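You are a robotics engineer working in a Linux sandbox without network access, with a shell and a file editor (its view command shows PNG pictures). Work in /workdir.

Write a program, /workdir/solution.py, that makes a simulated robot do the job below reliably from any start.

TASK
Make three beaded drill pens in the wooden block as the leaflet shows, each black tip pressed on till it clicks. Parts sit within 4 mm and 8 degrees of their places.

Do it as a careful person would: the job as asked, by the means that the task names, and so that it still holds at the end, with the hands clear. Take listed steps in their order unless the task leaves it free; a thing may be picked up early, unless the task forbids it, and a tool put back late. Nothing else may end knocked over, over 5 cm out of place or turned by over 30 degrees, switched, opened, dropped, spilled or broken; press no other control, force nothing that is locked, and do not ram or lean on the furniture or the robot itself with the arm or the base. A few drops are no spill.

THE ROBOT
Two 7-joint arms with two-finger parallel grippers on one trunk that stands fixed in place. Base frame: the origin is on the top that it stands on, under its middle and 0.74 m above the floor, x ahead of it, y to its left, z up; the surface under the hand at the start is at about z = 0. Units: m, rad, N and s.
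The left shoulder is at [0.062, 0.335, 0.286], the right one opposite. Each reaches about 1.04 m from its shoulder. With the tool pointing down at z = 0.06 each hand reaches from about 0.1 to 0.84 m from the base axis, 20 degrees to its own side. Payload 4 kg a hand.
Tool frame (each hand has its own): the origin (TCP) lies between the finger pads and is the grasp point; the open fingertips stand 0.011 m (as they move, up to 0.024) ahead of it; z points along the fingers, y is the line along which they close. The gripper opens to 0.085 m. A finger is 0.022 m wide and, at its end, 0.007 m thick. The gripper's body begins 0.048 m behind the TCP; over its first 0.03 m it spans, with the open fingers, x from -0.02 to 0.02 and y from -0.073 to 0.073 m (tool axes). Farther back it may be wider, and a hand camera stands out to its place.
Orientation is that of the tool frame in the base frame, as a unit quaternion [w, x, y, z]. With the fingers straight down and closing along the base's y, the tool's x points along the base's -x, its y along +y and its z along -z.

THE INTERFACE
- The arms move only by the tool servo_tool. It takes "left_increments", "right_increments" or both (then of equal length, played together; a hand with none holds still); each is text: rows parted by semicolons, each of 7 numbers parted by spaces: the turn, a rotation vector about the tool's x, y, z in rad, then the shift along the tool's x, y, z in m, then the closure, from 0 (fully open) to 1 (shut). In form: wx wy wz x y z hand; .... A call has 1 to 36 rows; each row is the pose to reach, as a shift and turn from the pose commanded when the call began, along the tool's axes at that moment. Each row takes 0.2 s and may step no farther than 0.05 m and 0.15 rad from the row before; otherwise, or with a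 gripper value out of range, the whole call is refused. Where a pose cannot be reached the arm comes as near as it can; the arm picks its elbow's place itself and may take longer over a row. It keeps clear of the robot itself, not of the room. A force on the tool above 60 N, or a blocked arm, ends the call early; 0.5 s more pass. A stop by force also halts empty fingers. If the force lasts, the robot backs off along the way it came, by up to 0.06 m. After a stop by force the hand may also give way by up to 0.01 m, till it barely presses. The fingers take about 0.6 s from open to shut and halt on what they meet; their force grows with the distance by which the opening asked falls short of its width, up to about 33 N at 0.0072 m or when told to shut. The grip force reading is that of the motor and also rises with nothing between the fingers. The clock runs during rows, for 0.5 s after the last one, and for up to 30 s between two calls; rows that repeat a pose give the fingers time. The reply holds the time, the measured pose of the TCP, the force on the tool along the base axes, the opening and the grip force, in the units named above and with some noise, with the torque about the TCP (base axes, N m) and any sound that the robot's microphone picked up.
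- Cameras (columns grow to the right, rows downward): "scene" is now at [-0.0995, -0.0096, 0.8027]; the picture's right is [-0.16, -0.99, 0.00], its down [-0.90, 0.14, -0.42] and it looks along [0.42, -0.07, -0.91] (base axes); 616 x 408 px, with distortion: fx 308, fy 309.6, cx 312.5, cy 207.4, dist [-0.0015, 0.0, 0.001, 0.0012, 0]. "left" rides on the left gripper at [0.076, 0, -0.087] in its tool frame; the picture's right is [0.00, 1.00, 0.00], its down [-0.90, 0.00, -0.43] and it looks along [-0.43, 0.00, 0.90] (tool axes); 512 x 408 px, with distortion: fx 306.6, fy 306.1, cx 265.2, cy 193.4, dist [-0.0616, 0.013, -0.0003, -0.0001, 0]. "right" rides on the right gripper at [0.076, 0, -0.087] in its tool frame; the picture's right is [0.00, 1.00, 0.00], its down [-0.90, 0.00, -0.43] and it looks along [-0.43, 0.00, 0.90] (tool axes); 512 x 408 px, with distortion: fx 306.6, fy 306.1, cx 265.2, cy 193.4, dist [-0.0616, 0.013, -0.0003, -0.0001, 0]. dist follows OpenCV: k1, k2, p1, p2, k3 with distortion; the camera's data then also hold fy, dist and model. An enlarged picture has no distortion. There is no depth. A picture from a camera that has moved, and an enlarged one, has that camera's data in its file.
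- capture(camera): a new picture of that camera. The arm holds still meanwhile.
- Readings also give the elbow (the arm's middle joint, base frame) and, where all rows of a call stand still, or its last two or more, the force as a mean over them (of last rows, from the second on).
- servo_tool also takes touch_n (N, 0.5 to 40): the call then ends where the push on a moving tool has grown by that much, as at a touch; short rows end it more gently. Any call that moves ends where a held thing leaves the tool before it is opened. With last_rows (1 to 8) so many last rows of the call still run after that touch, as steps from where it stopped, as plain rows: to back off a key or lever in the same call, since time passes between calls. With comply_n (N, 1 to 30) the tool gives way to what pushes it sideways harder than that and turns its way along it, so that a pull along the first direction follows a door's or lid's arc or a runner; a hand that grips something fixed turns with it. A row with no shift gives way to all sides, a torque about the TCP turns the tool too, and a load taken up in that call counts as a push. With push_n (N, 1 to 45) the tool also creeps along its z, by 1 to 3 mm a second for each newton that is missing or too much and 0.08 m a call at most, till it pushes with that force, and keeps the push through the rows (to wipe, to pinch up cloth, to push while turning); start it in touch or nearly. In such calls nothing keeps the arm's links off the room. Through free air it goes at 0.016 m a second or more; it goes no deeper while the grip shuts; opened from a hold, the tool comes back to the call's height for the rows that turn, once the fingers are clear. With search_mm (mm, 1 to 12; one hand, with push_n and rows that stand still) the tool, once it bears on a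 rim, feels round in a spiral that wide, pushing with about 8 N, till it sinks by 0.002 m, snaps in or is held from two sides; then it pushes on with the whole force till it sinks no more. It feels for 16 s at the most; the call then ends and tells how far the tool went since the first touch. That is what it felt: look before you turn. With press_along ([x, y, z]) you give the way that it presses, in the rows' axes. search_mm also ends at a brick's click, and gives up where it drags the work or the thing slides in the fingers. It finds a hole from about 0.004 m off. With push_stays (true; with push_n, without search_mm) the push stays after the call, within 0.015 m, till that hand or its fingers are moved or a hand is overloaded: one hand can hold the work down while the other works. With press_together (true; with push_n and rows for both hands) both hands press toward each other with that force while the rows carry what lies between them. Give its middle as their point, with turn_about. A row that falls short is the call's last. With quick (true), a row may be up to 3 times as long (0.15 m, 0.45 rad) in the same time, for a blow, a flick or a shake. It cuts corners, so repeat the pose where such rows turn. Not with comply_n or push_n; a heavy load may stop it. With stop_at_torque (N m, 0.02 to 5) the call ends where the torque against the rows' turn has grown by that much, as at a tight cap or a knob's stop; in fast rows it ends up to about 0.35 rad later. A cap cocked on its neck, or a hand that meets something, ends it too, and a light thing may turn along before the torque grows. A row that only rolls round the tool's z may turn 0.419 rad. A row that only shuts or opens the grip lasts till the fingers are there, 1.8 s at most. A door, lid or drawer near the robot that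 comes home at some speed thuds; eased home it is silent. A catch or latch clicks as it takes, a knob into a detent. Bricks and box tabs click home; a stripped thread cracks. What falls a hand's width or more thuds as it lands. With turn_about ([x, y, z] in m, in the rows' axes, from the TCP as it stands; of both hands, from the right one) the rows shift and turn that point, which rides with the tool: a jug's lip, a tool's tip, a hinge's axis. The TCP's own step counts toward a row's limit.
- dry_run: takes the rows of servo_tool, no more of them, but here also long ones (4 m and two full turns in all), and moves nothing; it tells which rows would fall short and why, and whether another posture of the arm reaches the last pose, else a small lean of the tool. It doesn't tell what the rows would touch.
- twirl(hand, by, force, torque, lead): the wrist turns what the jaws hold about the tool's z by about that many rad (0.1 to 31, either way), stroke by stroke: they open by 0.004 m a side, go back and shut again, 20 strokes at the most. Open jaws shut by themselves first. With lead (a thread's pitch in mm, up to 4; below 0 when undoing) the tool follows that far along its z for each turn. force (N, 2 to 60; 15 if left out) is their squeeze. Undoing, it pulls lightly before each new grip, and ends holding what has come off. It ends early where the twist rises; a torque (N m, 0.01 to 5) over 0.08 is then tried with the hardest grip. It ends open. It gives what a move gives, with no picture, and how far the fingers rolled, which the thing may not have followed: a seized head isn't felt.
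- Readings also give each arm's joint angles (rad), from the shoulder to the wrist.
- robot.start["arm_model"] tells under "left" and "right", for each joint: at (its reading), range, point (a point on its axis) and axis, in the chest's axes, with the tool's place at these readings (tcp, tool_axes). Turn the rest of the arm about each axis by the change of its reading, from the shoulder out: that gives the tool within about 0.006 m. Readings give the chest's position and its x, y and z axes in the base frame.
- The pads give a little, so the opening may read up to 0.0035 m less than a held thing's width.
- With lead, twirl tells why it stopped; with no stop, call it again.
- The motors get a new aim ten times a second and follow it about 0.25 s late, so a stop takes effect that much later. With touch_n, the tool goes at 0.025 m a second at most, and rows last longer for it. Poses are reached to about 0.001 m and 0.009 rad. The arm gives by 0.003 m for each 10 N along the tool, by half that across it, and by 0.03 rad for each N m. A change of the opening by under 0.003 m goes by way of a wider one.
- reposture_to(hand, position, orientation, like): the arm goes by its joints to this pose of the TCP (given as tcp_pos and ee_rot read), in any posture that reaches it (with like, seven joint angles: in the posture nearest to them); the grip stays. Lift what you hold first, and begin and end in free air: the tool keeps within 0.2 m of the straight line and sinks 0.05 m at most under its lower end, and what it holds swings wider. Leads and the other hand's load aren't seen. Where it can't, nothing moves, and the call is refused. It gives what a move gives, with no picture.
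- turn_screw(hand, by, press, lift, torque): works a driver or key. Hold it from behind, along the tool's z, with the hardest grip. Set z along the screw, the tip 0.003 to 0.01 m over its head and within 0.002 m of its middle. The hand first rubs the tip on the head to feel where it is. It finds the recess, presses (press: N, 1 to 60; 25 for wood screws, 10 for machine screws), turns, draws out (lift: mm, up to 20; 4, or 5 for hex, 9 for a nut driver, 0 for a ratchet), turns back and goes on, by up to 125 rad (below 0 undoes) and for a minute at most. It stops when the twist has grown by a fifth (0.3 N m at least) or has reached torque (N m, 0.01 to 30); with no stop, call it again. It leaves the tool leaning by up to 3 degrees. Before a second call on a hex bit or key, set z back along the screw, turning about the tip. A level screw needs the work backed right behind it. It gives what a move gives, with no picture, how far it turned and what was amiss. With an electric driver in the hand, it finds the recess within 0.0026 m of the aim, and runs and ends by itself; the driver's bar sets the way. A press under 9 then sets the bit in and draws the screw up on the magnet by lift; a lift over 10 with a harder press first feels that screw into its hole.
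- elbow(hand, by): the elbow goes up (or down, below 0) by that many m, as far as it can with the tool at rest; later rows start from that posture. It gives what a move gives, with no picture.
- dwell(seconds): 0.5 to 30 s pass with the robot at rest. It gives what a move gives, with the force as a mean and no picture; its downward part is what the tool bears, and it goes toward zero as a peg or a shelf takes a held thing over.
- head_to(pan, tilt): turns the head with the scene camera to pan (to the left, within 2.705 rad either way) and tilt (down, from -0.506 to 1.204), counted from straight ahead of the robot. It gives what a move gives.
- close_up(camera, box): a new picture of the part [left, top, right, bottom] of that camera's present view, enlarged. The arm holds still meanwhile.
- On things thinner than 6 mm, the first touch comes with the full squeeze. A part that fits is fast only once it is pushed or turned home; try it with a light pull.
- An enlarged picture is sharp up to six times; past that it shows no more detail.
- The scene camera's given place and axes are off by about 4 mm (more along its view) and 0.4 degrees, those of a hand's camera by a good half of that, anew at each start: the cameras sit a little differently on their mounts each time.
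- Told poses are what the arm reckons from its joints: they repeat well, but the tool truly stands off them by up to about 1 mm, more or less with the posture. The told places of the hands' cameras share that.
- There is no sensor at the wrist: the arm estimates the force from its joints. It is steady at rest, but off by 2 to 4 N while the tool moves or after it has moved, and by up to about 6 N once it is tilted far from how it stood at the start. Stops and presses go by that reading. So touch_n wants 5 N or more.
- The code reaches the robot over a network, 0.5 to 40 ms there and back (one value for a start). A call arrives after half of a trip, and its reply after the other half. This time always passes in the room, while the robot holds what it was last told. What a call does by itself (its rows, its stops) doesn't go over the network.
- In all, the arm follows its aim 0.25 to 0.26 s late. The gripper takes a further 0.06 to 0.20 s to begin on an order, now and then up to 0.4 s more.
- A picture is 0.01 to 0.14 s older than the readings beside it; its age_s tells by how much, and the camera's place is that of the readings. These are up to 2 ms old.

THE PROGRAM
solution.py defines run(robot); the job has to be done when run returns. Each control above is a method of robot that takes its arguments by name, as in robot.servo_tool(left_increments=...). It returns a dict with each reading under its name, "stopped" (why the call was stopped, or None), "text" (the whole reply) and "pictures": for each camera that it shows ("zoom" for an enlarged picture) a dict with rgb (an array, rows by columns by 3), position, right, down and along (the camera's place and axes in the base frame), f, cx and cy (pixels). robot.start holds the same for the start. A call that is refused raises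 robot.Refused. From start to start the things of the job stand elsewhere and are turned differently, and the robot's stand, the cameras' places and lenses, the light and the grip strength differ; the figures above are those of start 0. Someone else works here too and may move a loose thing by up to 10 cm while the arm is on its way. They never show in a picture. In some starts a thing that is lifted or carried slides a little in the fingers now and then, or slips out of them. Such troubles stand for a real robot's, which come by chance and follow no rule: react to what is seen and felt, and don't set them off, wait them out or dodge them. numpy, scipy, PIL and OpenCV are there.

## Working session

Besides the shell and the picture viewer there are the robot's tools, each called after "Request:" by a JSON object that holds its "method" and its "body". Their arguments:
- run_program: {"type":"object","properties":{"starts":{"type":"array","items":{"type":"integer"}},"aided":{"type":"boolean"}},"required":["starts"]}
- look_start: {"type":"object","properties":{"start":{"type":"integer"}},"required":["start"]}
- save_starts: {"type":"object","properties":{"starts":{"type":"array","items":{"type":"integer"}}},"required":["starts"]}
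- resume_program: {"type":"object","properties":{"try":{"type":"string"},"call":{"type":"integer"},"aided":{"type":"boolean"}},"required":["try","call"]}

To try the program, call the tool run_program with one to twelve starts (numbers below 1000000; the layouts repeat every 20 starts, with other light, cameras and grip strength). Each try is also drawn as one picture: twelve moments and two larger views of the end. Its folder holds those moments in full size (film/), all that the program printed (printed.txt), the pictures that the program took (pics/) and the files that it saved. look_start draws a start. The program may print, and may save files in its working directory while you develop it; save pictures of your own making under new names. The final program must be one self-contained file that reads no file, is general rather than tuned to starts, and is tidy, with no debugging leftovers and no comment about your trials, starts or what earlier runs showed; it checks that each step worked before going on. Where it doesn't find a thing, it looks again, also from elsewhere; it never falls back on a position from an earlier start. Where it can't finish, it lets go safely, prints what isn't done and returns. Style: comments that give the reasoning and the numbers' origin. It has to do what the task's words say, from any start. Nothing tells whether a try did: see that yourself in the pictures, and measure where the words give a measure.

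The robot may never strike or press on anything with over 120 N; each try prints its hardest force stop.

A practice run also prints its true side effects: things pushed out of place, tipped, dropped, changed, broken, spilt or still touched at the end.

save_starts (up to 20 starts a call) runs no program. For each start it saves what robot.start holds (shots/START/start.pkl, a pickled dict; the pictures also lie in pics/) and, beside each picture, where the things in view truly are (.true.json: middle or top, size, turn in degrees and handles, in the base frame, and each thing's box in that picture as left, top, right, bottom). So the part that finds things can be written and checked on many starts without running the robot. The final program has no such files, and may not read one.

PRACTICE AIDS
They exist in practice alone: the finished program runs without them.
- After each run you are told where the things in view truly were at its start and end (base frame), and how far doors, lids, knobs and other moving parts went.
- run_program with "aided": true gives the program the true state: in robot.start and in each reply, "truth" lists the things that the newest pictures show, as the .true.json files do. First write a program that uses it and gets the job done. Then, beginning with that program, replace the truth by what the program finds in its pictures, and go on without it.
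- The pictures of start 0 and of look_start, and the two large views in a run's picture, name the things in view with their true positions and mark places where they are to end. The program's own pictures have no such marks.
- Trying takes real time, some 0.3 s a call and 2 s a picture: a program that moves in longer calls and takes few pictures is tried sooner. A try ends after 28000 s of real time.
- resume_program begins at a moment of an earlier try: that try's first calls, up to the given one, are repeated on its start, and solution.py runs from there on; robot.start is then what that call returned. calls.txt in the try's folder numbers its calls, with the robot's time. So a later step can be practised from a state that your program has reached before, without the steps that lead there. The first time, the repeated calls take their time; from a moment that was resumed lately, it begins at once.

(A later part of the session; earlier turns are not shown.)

View /tmp/a.png

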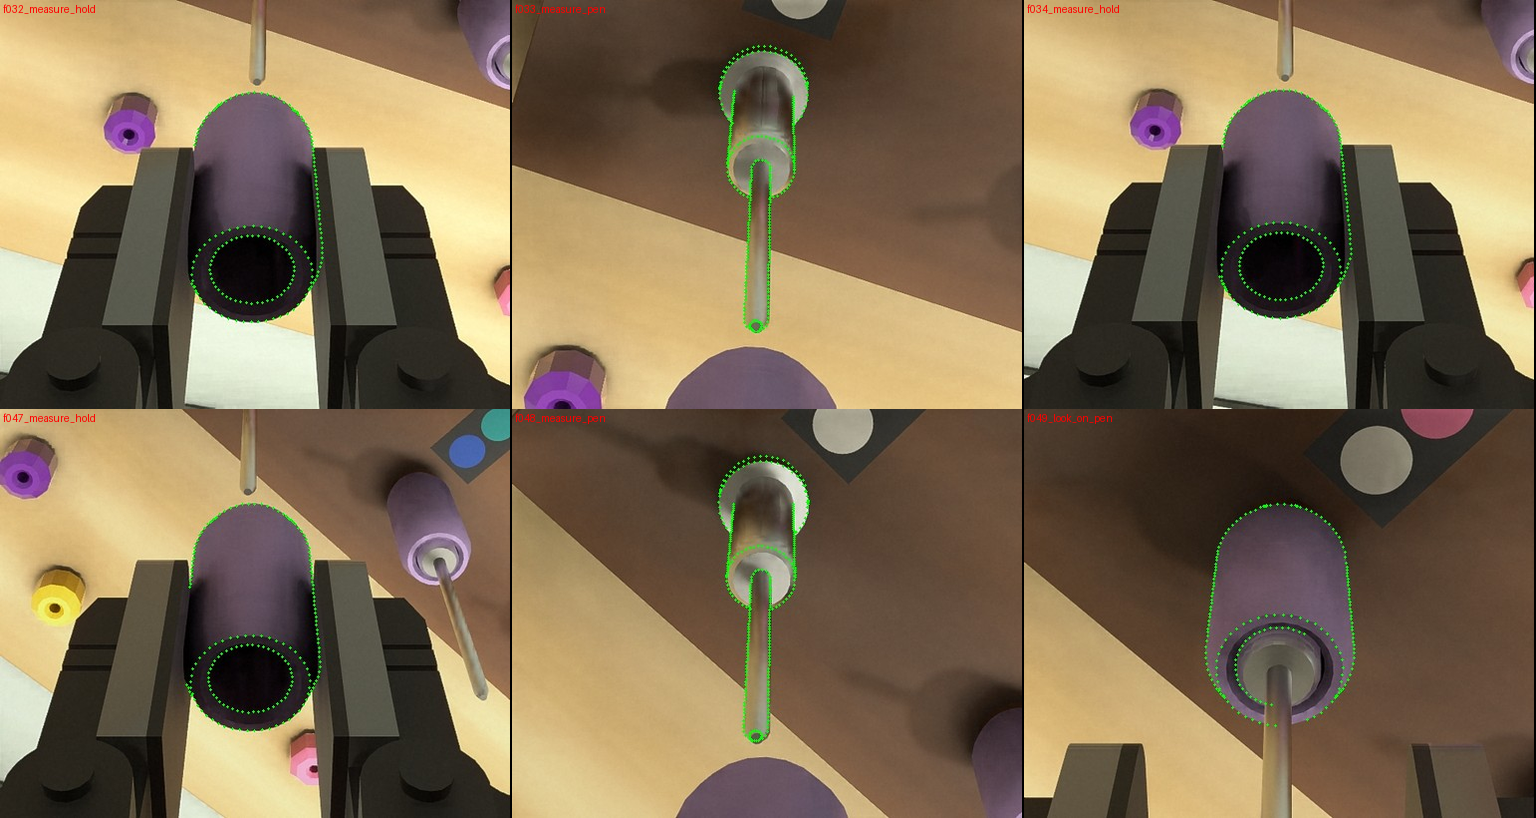

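```bash
cd /workdir; wc -l dev/p[0-8]*.py; cat dev/p0_head.py dev/p1_geom.py
```

```text
    10 dev/p0_head.py
    71 dev/p1_geom.py
   178 dev/p2_arm.py
   221 dev/p3_view.py
   196 dev/p4_kit.py
    35 dev/p4b_fingers.py
   271 dev/p5_motion.py
   341 dev/p6_plan.py
   238 dev/p7_find.py
   604 dev/p8_job.py
  2165 total
"""Make three beaded drill pens in the wooden block."""

from collections import Counter
from copy import copy
from dataclasses import dataclass, field, replace

import cv2
import numpy as np
from scipy.spatial import ConvexHull
from scipy.spatial.transform import Rotation


# ------------------------------------------------------------------------------------------------
# Geometry. A pose is a 4 x 4 matrix; most helpers also take stacks of them.
# ------------------------------------------------------------------------------------------------

X, Y, Z = np.eye(3)


def unit(v):
    v = np.asarray(v, float)
    return v / np.maximum(np.linalg.norm(v, axis=-1, keepdims=True), 1e-12)


def wrap(angle, period=2 * np.pi):
    return (angle + period / 2) % period - period / 2


def grid(*ranges):
    return [values.ravel() for values in np.meshgrid(*(np.arange(*limits) for limits in ranges))]


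def turn(axis, angle):
    """Rotation matrix about an axis; a stack of them for an array of angles."""
    angle = np.asarray(angle, float)
    vectors = (angle[..., None] * unit(axis)).reshape(-1, 3)
    return Rotation.from_rotvec(vectors).as_matrix().reshape(angle.shape + (3, 3))


def pose(position=(0, 0, 0), rotation=np.eye(3)):
    position, rotation = np.asarray(position, float), np.asarray(rotation, float)
    result = np.zeros(np.broadcast_shapes(position.shape[:-1], rotation.shape[:-2]) + (4, 4))
    result[..., :3, :3], result[..., :3, 3], result[..., 3, 3] = rotation, position, 1
    return result


def apply(frame, points):
    return np.asarray(points) @ np.swapaxes(frame[..., :3, :3], -1, -2) + frame[..., None, :3, 3]


def shifted(frame, by):
    return pose(frame[..., :3, 3] + by, frame[..., :3, :3])


def frame_along(axis, hint=X):
    """A rotation whose z is the given axis and whose x is as near to the hint as it can be."""
    z = unit(axis)
    y = np.cross(z, hint)
    y = unit(y if np.linalg.norm(y) > 1e-3 else np.cross(z, [0.3, 0.8, 0.5]))
    return np.column_stack([np.cross(y, z), y, z])


def tool_rotation(bearing, tilt=0.0):
    """Fingers down, the camera on the side of this compass bearing; a tilt lifts the camera."""
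    return turn(Z, bearing) @ np.diag([1.0, -1.0, -1.0]) @ turn(Y, tilt)


def gap(a, b):
    """Distance and angle between two poses."""
    cosine = (np.einsum("...ij,...ij", a[..., :3, :3], b[..., :3, :3]) - 1) / 2
    return np.linalg.norm(a[..., :3, 3] - b[..., :3, 3], axis=-1), np.arccos(np.clip(cosine, -1, 1))


def straight(a, b, step, angle_step=0.1):
    """Evenly spaced poses after a, up to and including b."""
    distance, angle = gap(a, b)
    count = int(max(distance / step, angle / angle_step)) + 1
    share = np.arange(1, count + 1)[:, None] / count
    change = Rotation.from_matrix(b[:3, :3] @ a[:3, :3].T).as_rotvec()
    return pose(a[:3, 3] + share * (b[:3, 3] - a[:3, 3]),
                Rotation.from_rotvec(share * change).as_matrix() @ a[:3, :3])
```

```bash
cd /workdir; cat dev/p2_arm.py dev/p3_view.py
```

```text
# ------------------------------------------------------------------------------------------------
# The robot's body. The lengths and signs are those of robot.start["arm_model"] with all joints at
# zero; its sideways offsets of under 7 mm are left out, since this model only judges reach and
# clearance. The hand's outline was measured in pictures that the other hand took of it.
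# ------------------------------------------------------------------------------------------------

HANDS = ("left", "right")
SHOULDER = {"left": np.array([0.06, 0.33, 0.2857]), "right": np.array([0.06, -0.33, 0.2857])}
JOINT_SIGN = {"left": np.array([-1, 1, 1, 1, 1, 1, 1]), "right": np.array([1, 1, -1, 1, -1, 1, -1])}
UPPER_ARM, FOREARM, WRIST_TO_TCP = 0.4208, 0.3143, 0.3095
JOINT_LIMIT = np.array([3.054, 2.199, 3.054, 2.530, 3.054, 2.042, 3.054])
JOINT_SPARE = np.array([0.35, 0.15, 0.35, 0.06, 0.35, 0.12, 0.40])
HALF_TURN = np.diag([-1.0, -1.0, 1.0])
FULL_OPENING = 0.085
CAMERA_AT, CAMERA_LOOKS = np.array([0.076, 0, -0.087]), unit([-0.43, 0, 0.903])


def other(hand):
    return HANDS[1 - HANDS.index(hand)]


def forward(hand, joints):
    """Elbow, wrist and tool pose for joint readings."""
    a = np.moveaxis(np.asarray(joints) * JOINT_SIGN[hand], -1, 0)
    upper = turn(Z, a[0]) @ turn(Y, a[1])
    fore = upper @ turn(Z, a[2]) @ turn(Y, a[3])
    tool = fore @ turn(Z, a[4]) @ turn(Y, a[5]) @ turn(Z, a[6]) @ HALF_TURN
    elbow = SHOULDER[hand] + UPPER_ARM * upper[..., 2]
    wrist = elbow + FOREARM * fore[..., 2]
    return elbow, wrist, pose(wrist + WRIST_TO_TCP * tool[..., 2], tool)


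def inverse(hand, tool):
    """Joint readings with the elbow straight above the line from shoulder to wrist, and how far
    (rad) they stay inside their working range; that is negative for a pose out of reach."""
    reach = tool[..., :3, 3] - WRIST_TO_TCP * tool[..., :3, 2] - SHOULDER[hand]
    span = np.linalg.norm(reach, axis=-1)
    bend = np.arccos(np.clip((span**2 - UPPER_ARM**2 - FOREARM**2) / (2 * UPPER_ARM * FOREARM), -1, 1))
    swing = np.arctan2(reach[..., 1], reach[..., 0])
    lean = np.arccos(reach[..., 2] / span) - np.arctan2(FOREARM * np.sin(bend),
                                                        UPPER_ARM + FOREARM * np.cos(bend))
    rest = np.swapaxes(turn(Z, swing) @ turn(Y, lean + bend), -1, -2) @ tool[..., :3, :3] @ HALF_TURN
    joints = np.stack([swing, lean, 0 * swing, bend, np.arctan2(rest[..., 1, 2], rest[..., 0, 2]),
                       np.arccos(np.clip(rest[..., 2, 2], -1, 1)),
                       np.arctan2(rest[..., 2, 1], -rest[..., 2, 0])], -1) * JOINT_SIGN[hand]
    spare = np.min(JOINT_LIMIT - JOINT_SPARE - np.abs(joints), axis=-1)
    # A stretched elbow or a straight wrist is a singular posture, where joints would have to race.
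    return joints, np.minimum(spare, np.minimum(joints[..., 3] - 0.35, joints[..., 5] - 0.35))


def fingertips(opening):
    """How far the fingertips stand ahead of the TCP: they swing on links 57 mm long."""
    return -0.0328 + np.sqrt(0.0572**2 - (np.asarray(opening) / 2 - 0.0056) ** 2)


def hand_spheres(opening):
    """The hand as rows of x, y, z, radius and the berth that each piece is to be given."""
    tip, face = fingertips(opening), opening / 2
    knuckle = np.array([face + 0.020, tip - 0.049])
    spheres = []
    for side in (1, -1):
        for back in (0.0035, 0.008):
            spheres += [(x, side * (face + 0.0035), tip - back, 0.0037, 0.001)
                        for x in (-0.0078, -0.0026, 0.0026, 0.0078)]
        for back in (0.013, 0.021, 0.029, 0.037):
            spheres += [(x, side * (face + 0.0066), tip - back, 0.007, 0.002) for x in (-0.005, 0.005)]
        for share in (0, 0.33, 0.67, 1):
            y, z = knuckle + share * (np.array([0.057, -0.075]) - knuckle)
            spheres += [(x, side * y, z, 0.014, 0.004) for x in (-0.007, 0.007)]
        for y, z in ((face + 0.010, tip - 0.048), (face / 2 + 0.015, -0.045), (0.022, -0.060), (0.006, -0.058)):
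            spheres += [(x, side * y, z, 0.010, 0.002) for x in (-0.010, 0.010)]
        spheres += [(0, side * 0.022, -0.080, 0.025, 0.004), (0.068, side * 0.030, -0.158, 0.025, 0.006)]
    spheres += [(0, 0, z, 0.041, 0.006) for z in (-0.100, -0.130, -0.160, -0.200, -0.240, -0.275)]
    spheres += [(0.085, 0, -0.099, 0.023, 0.006), (0.055, 0, -0.120, 0.014, 0.006),
                (0.066, 0, -0.158, 0.025, 0.006), (-0.036, 0, -0.101, 0.026, 0.004), (0, 0, -0.058, 0.010, 0.002)]
    return np.array(spheres)


def arm_spheres(hand, elbow, wrist):
    """Upper arm and forearm in the same form, in the base frame."""
    share = np.linspace(0, 1, 6)[:, None]
    elbow, wrist = elbow[..., None, :], wrist[..., None, :]
    centres = np.concatenate([SHOULDER[hand] + share[2:] * (elbow - SHOULDER[hand]),
                              elbow + share[1:] * (wrist - elbow)], axis=-2)
    return np.concatenate([centres, np.broadcast_to([0.055, 0.010], centres.shape[:-1] + (2,))], -1)


def placed(spheres, frames):
    centres = apply(frames, spheres[:, :3])
    return np.concatenate([centres, np.broadcast_to(spheres[:, 3:], centres.shape[:-1] + (2,))], -1)


@dataclass
class Solid:
    """An obstacle: a box with these half sizes, or the upright cylinder that fits in it."""
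    frame: np.ndarray
    half: np.ndarray
    is_round: bool = False

    def __post_init__(self):
        self.extent = np.abs(self.frame[:3, :3]) @ self.half
        self.top = self.frame[2, 3] + self.extent[2]

    def distance(self, points):
        x, y, z = np.moveaxis(np.abs((points - self.frame[:3, 3]) @ self.frame[:3, :3]), -1, 0)
        if self.is_round:
            x, y = 0, np.sqrt(x * x + y * y)
        return np.sqrt(sum(np.maximum(value - half, 0) ** 2 for value, half in zip((x, y, z), self.half)))


def box(frame, low, high):
    low, high = np.asarray(low, float), np.asarray(high, float)
    return Solid(frame @ pose((low + high) / 2), (high - low) / 2)


def cylinder(start, end, radius):
    start, end = np.asarray(start, float), np.asarray(end, float)
    half = np.array([radius, radius, np.linalg.norm(end - start) / 2])
    return Solid(pose((start + end) / 2, frame_along(end - start)), half, True)


def arm_solids(hand, joints, opening=FULL_OPENING):
    """An arm that stands still, as an obstacle. The upper arm is drawn as wide as its shoulder and the
    15 mm or so at which the robot itself stops the other hand."""
    elbow, wrist, tool = forward(hand, joints)
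    upper, fore = unit(elbow - SHOULDER[hand]), unit(wrist - elbow)
    return [cylinder(SHOULDER[hand] - 0.05 * upper, elbow + 0.05 * upper, 0.068),
            cylinder(elbow - 0.05 * fore, wrist + 0.05 * fore, 0.058),
            box(tool, [-0.062, -0.058, -0.36], [0.11, 0.058, -0.072]),
            box(tool, [-0.022, -0.075, -0.09], [0.022, 0.075, -0.018]),
            box(tool, [-0.014, -opening / 2 - 0.016, -0.02], [0.014, opening / 2 + 0.016, 0.025])]


# The columns under the shoulders, and the head's pole with its foot and bracket.
TRUNK = [cylinder(top * [1, 1, 0], top + 0.045 * Z, 0.053) for top in SHOULDER.values()] + [
    cylinder([0, 0, 0], [0, 0, 0.045], 0.051),
    box(np.eye(4), [-0.10, -0.03, 0.04], [0.074, 0.03, 0.11]),
    cylinder([0, 0, 0.1], [-0.12, 0, 0.75], 0.03),
    box(np.eye(4), [-0.20, -0.08, 0.72], [-0.04, 0.08, 0.9])]


def clearance(spheres, solids, enough=0.03):
    """For each set of spheres, the least room that is left beyond their berths."""
    room = np.full(len(spheres), enough)
    if len(spheres):
        centres, reach = spheres[..., :3], spheres[0, :, 3] + spheres[0, :, 4]
        low, high = centres.min(0), centres.max(0)
        middles, extents = np.array([(solid.frame[:3, 3], solid.extent) for solid in solids]).swapaxes(0, 1)[:, :, None]
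        apart = (np.abs(middles - (low + high) / 2) - extents - (high - low) / 2).max(-1)
        for solid, near in zip(solids, apart < reach + enough):
            if near.any():
                room = np.minimum(room, np.min(solid.distance(centres[:, near]) - reach[near], axis=-1))
    return room


def hidden(eye, points, solids):
    """Whether one of the solids stands between the eye and each of the points."""
    sight = (eye - points)[..., None, :]
    along = np.geomspace(0.004, 0.8 * np.linalg.norm(sight, axis=-1).min(), 60)
    line = points[..., None, :] + unit(sight) * along[:, None]
    return np.any([solid.distance(line).min(-1) < 0.002 for solid in solids], axis=0)


def follow(hand, joints, path):
    """The joint readings along a path of tool poses. The arm picks its elbow's place by turning its
    joints as little as it can, so the pseudo-inverse foretells it."""
    nudges, course = np.vstack([np.zeros(7), 1e-5 * np.eye(7)]), []
    for target in path:
        for _ in range(2):
            poses = np.concatenate([forward(hand, joints + nudges)[2], target[None]])
            turns = Rotation.from_matrix(poses[1:, :3, :3] @ poses[0, :3, :3].T).as_rotvec()
            steps = np.hstack([poses[1:, :3, 3] - poses[0, :3, 3], turns])
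            jacobian = steps[:7].T / 1e-5
            joints = joints + jacobian.T @ np.linalg.solve(jacobian @ jacobian.T + 1e-5 * np.eye(6), steps[7])
        course.append(joints)
    return np.array(course)


# ------------------------------------------------------------------------------------------------
# Pictures, and fitting a thing's known edges to them
# ------------------------------------------------------------------------------------------------

DIRECTIONS = 8      # edges are sorted by their direction into so many maps


class View:
    """A picture with its camera. The correction moves the told camera pose to the true one."""

    def __init__(self, picture, correction=np.eye(4)):
        self.rgb = picture["rgb"]
        axes = np.column_stack([picture["right"], picture["down"], picture["along"]])
        self.told = pose(picture["position"], Rotation.from_matrix(axes).as_matrix())
        self.frame = self.told @ correction
        self.focal = np.array([picture["f"], picture.get("fy", picture["f"])])
        self.centre = np.array([picture["cx"], picture["cy"]])
        self.distortion = np.array(picture.get("dist", np.zeros(5)), float)
        self.size = np.array(self.rgb.shape[1::-1])
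        # In logarithms, light and colour cast become offsets; the 12 keeps the grain in the dark down.
        self.tones = np.log(self.rgb.astype(np.float32) + 12)
        self.thin_edges, self.edge_maps = None, {}

    @property
    def position(self):
        return self.frame[:3, 3]

    def depth(self, points):
        return (np.asarray(points) - self.position) @ self.frame[:3, 2]

    def scale(self, point):
        """Pixels per metre at this point."""
        return self.focal[0] / max(self.depth(point), 1e-3)

    def project(self, points):
        local = (np.asarray(points) - self.position) @ self.frame[:3, :3]
        flat = local[..., :2] / np.maximum(local[..., 2:], 1e-3)
        if self.distortion.any():
            k1, k2, p1, p2, k3 = self.distortion
            x, y = flat[..., 0], flat[..., 1]
            r2 = np.minimum(x * x + y * y, 3.0)
            radial = 1 + r2 * (k1 + r2 * (k2 + r2 * k3))
            flat = np.stack([x * radial + 2 * p1 * x * y + p2 * (r2 + 2 * x * x),
                             y * radial + p1 * (r2 + 2 * y * y) + 2 * p2 * x * y], -1)
        return flat * self.focal + self.centre

    def ray(self, pixel):
        flat = (np.asarray(pixel, float) - self.centre) / self.focal
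        if self.distortion.any():
            flat = cv2.undistortPoints(flat.reshape(-1, 1, 2), np.eye(3), self.distortion).reshape(flat.shape)
        return unit(np.concatenate([flat, np.ones_like(flat[..., :1])], -1) @ self.frame[:3, :3].T)

    def level_with(self, point, height):
        """Where the line of sight through the point passes this height."""
        sight = point - self.position
        return self.position + sight * (height - self.position[2]) / sight[2]

    def inside(self, pixels, border=0):
        return np.all((pixels >= border) & (pixels <= self.size - 1 - border), axis=-1)

    def tones_at(self, points):
        """The tones at a two-dimensional array of points."""
        pixels = self.project(points).astype(np.float32)
        return cv2.remap(self.tones, pixels, None, cv2.INTER_LINEAR, borderMode=cv2.BORDER_REPLICATE)

    def find_edges(self):
        """Edges one pixel wide, with their direction and a strength from 0 to 1. A change of hue counts
        for more than one of brightness, which every shadow has."""
        smooth = cv2.GaussianBlur(self.tones, (0, 0), 1.1)
        grey = smooth.mean(-1, keepdims=True)
        channels = np.concatenate([grey, 1.6 * (smooth - grey)], -1)
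        dx, dy = (cv2.Sobel(channels, -1, *order, scale=1 / 8) for order in ((1, 0), (0, 1)))
        xx, yy, xy = (dx * dx).sum(-1), (dy * dy).sum(-1), (dx * dy).sum(-1)
        angle = np.arctan2(2 * xy, xx - yy) / 2
        steep = np.sqrt((xx + yy + np.hypot(xx - yy, 2 * xy)) / 2)
        grid = np.stack(np.meshgrid(*map(np.arange, self.size)), -1).astype(np.float32)
        step = np.stack([np.cos(angle), np.sin(angle)], -1)
        ridge = np.all([steep >= cv2.remap(steep, grid + side * step, None, cv2.INTER_LINEAR)
                        for side in (1, -1)], axis=0)
        above_grain = np.maximum(steep - 2 * np.median(steep), 0) * ridge
        rows, columns = np.nonzero(above_grain)
        strength = above_grain[rows, columns]
        return rows, columns, angle[rows, columns], strength / (strength + 0.015)

    def edges(self, blur):
        """How near (0 to 255) each pixel is to an edge of each direction, to within about blur pixels;
        with the factor by which these maps are smaller than the picture."""
        level = max(int(round(np.log2(blur))), 0)
        if level not in self.edge_maps:
            self.thin_edges = self.thin_edges or self.find_edges()
            rows, columns, angle, strength = self.thin_edges
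            shrink = 2 ** max(level - 1, 0)
            sigma = 2**level / shrink
            maps = np.zeros((DIRECTIONS, *(self.size[::-1] // shrink + 2)), np.float32)
            cells = tuple(np.rint(index / shrink).astype(int) for index in (rows, columns))
            for k, layer in enumerate(maps):
                np.add.at(layer, cells, strength * np.cos(angle - k * np.pi / DIRECTIONS) ** 8)
                layer[:] = cv2.GaussianBlur(layer, (0, 0), sigma) * np.sqrt(2 * np.pi) * sigma / shrink
            self.edge_maps[level] = np.rint(255 * np.minimum(maps, 0.9)).astype(np.uint8), shrink
        return self.edge_maps[level]


class Model:
    """Convex bodies, and flat marks given as (outline, normal), as points along all their edges."""

    def __init__(self, bodies=(), marks=(), spacing=0.001):
        self.planes, edges = [], []
        for corners in bodies:
            hull = ConvexHull(corners)
            self.planes.append(np.unique(hull.equations.round(7), axis=0))
            for face, corner in zip(*np.nonzero(hull.neighbors > np.arange(len(hull.neighbors))[:, None])):
                normals = hull.equations[[face, hull.neighbors[face, corner]], :3]
                if normals[0] @ normals[1] < 0.9999:
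                    edges.append((*corners[np.delete(hull.simplices[face], corner)], *normals))
        for outline, normal in marks:
            edges += [(a, b, normal, normal) for a, b in zip(outline, outline[1:])]
        start, end, first, second = np.swapaxes(np.array(edges), 0, 1)
        counts = np.ceil(np.linalg.norm(end - start, axis=-1) / spacing).astype(int)
        edge = np.repeat(np.arange(len(edges)), counts)
        self.steps = ((end - start) / counts[:, None])[edge]
        self.points = start[edge] + self.steps * np.concatenate([np.arange(n) + 0.5 for n in counts])[:, None]
        self.normals = np.array([first[edge], second[edge]])
        # Inside the outline, an edge shows only if it is a mark or a crease of over 25 degrees.
        bend = (first * second).sum(-1)[edge]
        self.inner_weight = np.where(bend > 0.9999, 1.0, np.where(bend < 0.9, 0.4, 0))
        # A mark may lie at the bottom of a countersink, which the convex bodies don't have.
        self.surface = self.points + 0.002 * (bend > 0.9999)[:, None] * self.normals[0]

    def hides(self, frame, eye, points):
        """Which of the points lie behind these bodies. They count as a little smaller than they are,
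        so as not to hide their own surface."""
        local = apply(np.linalg.inv(frame), np.vstack([eye, points]))
        hidden = np.zeros(len(points), bool)
        for planes in self.planes:
            slope = (local[1:] - local[0]) @ planes[:, :3].T
            meets = -(planes[:, :3] @ local[0] + planes[:, 3] + 0.0002) / np.where(slope == 0, 1e-12, slope)
            enters = np.where(slope < 0, meets, 0).max(-1)
            hidden |= enters < np.where(slope >= 0, meets, 1).min(-1).clip(max=1)
        return hidden

    def seen(self, frame, view, cover):
        """The edge points in view: their places, their directions in the picture and their weights."""
        facing = ((apply(np.linalg.inv(frame), [view.position]) - self.points) * self.normals).sum(-1) > 0
        weights = np.where(facing[0] != facing[1], 1.0, facing[0] * self.inner_weight)
        keep = np.flatnonzero(weights)
        points, steps = apply(frame, self.points[keep]), self.steps[keep] @ frame[:3, :3].T
        pixels = view.project(points)
        along = view.project(points + steps) - pixels
        shown = view.inside(pixels, 2)
        shown[shown] = ~self.hides(frame, view.position, apply(frame, self.surface[keep[shown]]))
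        for model, place in cover:
            shown[shown] = ~model.hides(place, view.position, points[shown])
        across = np.arctan2(along[:, 1], along[:, 0]) + np.pi / 2
        directions = np.rint(across / np.pi * DIRECTIONS).astype(int) % DIRECTIONS
        return points[shown], directions[shown], (weights[keep] * np.linalg.norm(along, axis=-1))[shown]


class Fit:
    """The search for a model's pose near a guess. It may shift along and turn about the given axes by
    about the six spreads. Each stage draws poses at random, keeps the tenth that lies best on the
    picture's edges, and draws again round those; later stages use sharper edges."""

    def __init__(self, model, guess, spread, axes=np.eye(3)):
        self.model, self.guess, self.spread, self.axes = model, guess, np.asarray(spread, float), axes
        self.mean, self.scatter, self.score = np.zeros(6), np.eye(6), 0.0
        self.random = np.random.default_rng(0)

    def pose_at(self, offset):
        shift, twist = (offset * self.spread).reshape(2, 3) @ self.axes.T
        return pose(self.guess[:3, 3] + shift, Rotation.from_rotvec(twist).as_matrix() @ self.guess[:3, :3])

    @property
    def frame(self):
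        return self.pose_at(self.mean)

    def rival(self, guess):
        """The same search afresh, and half as wide, round another guess."""
        rival = copy(self)
        rival.guess, rival.mean, rival.scatter = guess, np.zeros(6), np.eye(6) / 4
        return rival

    def scorer(self, view, cover, blur, most_points):
        """A function that scores many offsets at once, taking the edges to move in step with them."""
        frame = self.frame
        points, directions, weights = self.model.seen(frame, view, cover)
        if len(points) < 8:
            return lambda offsets: np.zeros(len(offsets))
        pick = slice(None, None, len(points) // most_points + 1)
        points, directions, weights = points[pick], directions[pick], weights[pick] / weights[pick].sum()
        maps, shrink = view.edges(blur * view.scale(points.mean(0)))
        nudged = np.array([self.pose_at(self.mean + nudge) for nudge in 0.01 * np.eye(6)]) @ np.linalg.inv(frame)
        pixels, mean = view.project(points) / shrink, self.mean
        slopes = ((view.project(apply(nudged, points)) / shrink - pixels) / 0.01).reshape(6, -1)

        def score(offsets):
            moved = pixels + ((offsets - mean) @ slopes).reshape(len(offsets), -1, 2)
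            cells = np.rint(moved).astype(int).clip(0, np.array(maps.shape[:0:-1]) - 1)
            return maps[directions, cells[..., 1], cells[..., 0]] @ weights / 255
        return score

    def refine(self, views, blurs, cover=(), draws=400):
        for blur in blurs:
            scorers = [self.scorer(view, cover, blur, draws // 2) for view in views]
            for _ in range(3):
                offsets = self.mean + self.random.standard_normal((draws, 6)) @ np.linalg.cholesky(self.scatter).T
                scores = np.mean([score(offsets) for score in scorers], axis=0) - 0.004 * (offsets**2).sum(-1)
                best = offsets[np.argsort(scores)[-draws // 10:]] - self.mean
                self.mean = self.mean + best.mean(0)
                self.scatter = 0.15 * self.scatter + 0.85 * best.T @ best / len(best)
        self.score = np.mean([self.scorer(view, cover, blurs[-1], 1000)(self.mean[None])[0] for view in views])
        return self


def best_fit(fits, views, blurs, cover=(), draws=300):
    """Refine rival guesses side by side, and drop the worse half of them after each stage."""
    for blur in blurs:
        fits = sorted((fit.refine(views, [blur], cover, draws) for fit in fits), key=lambda fit: -fit.score)
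        fits = fits[:max(len(fits) // 2, 3)]
    return fits[0]
```

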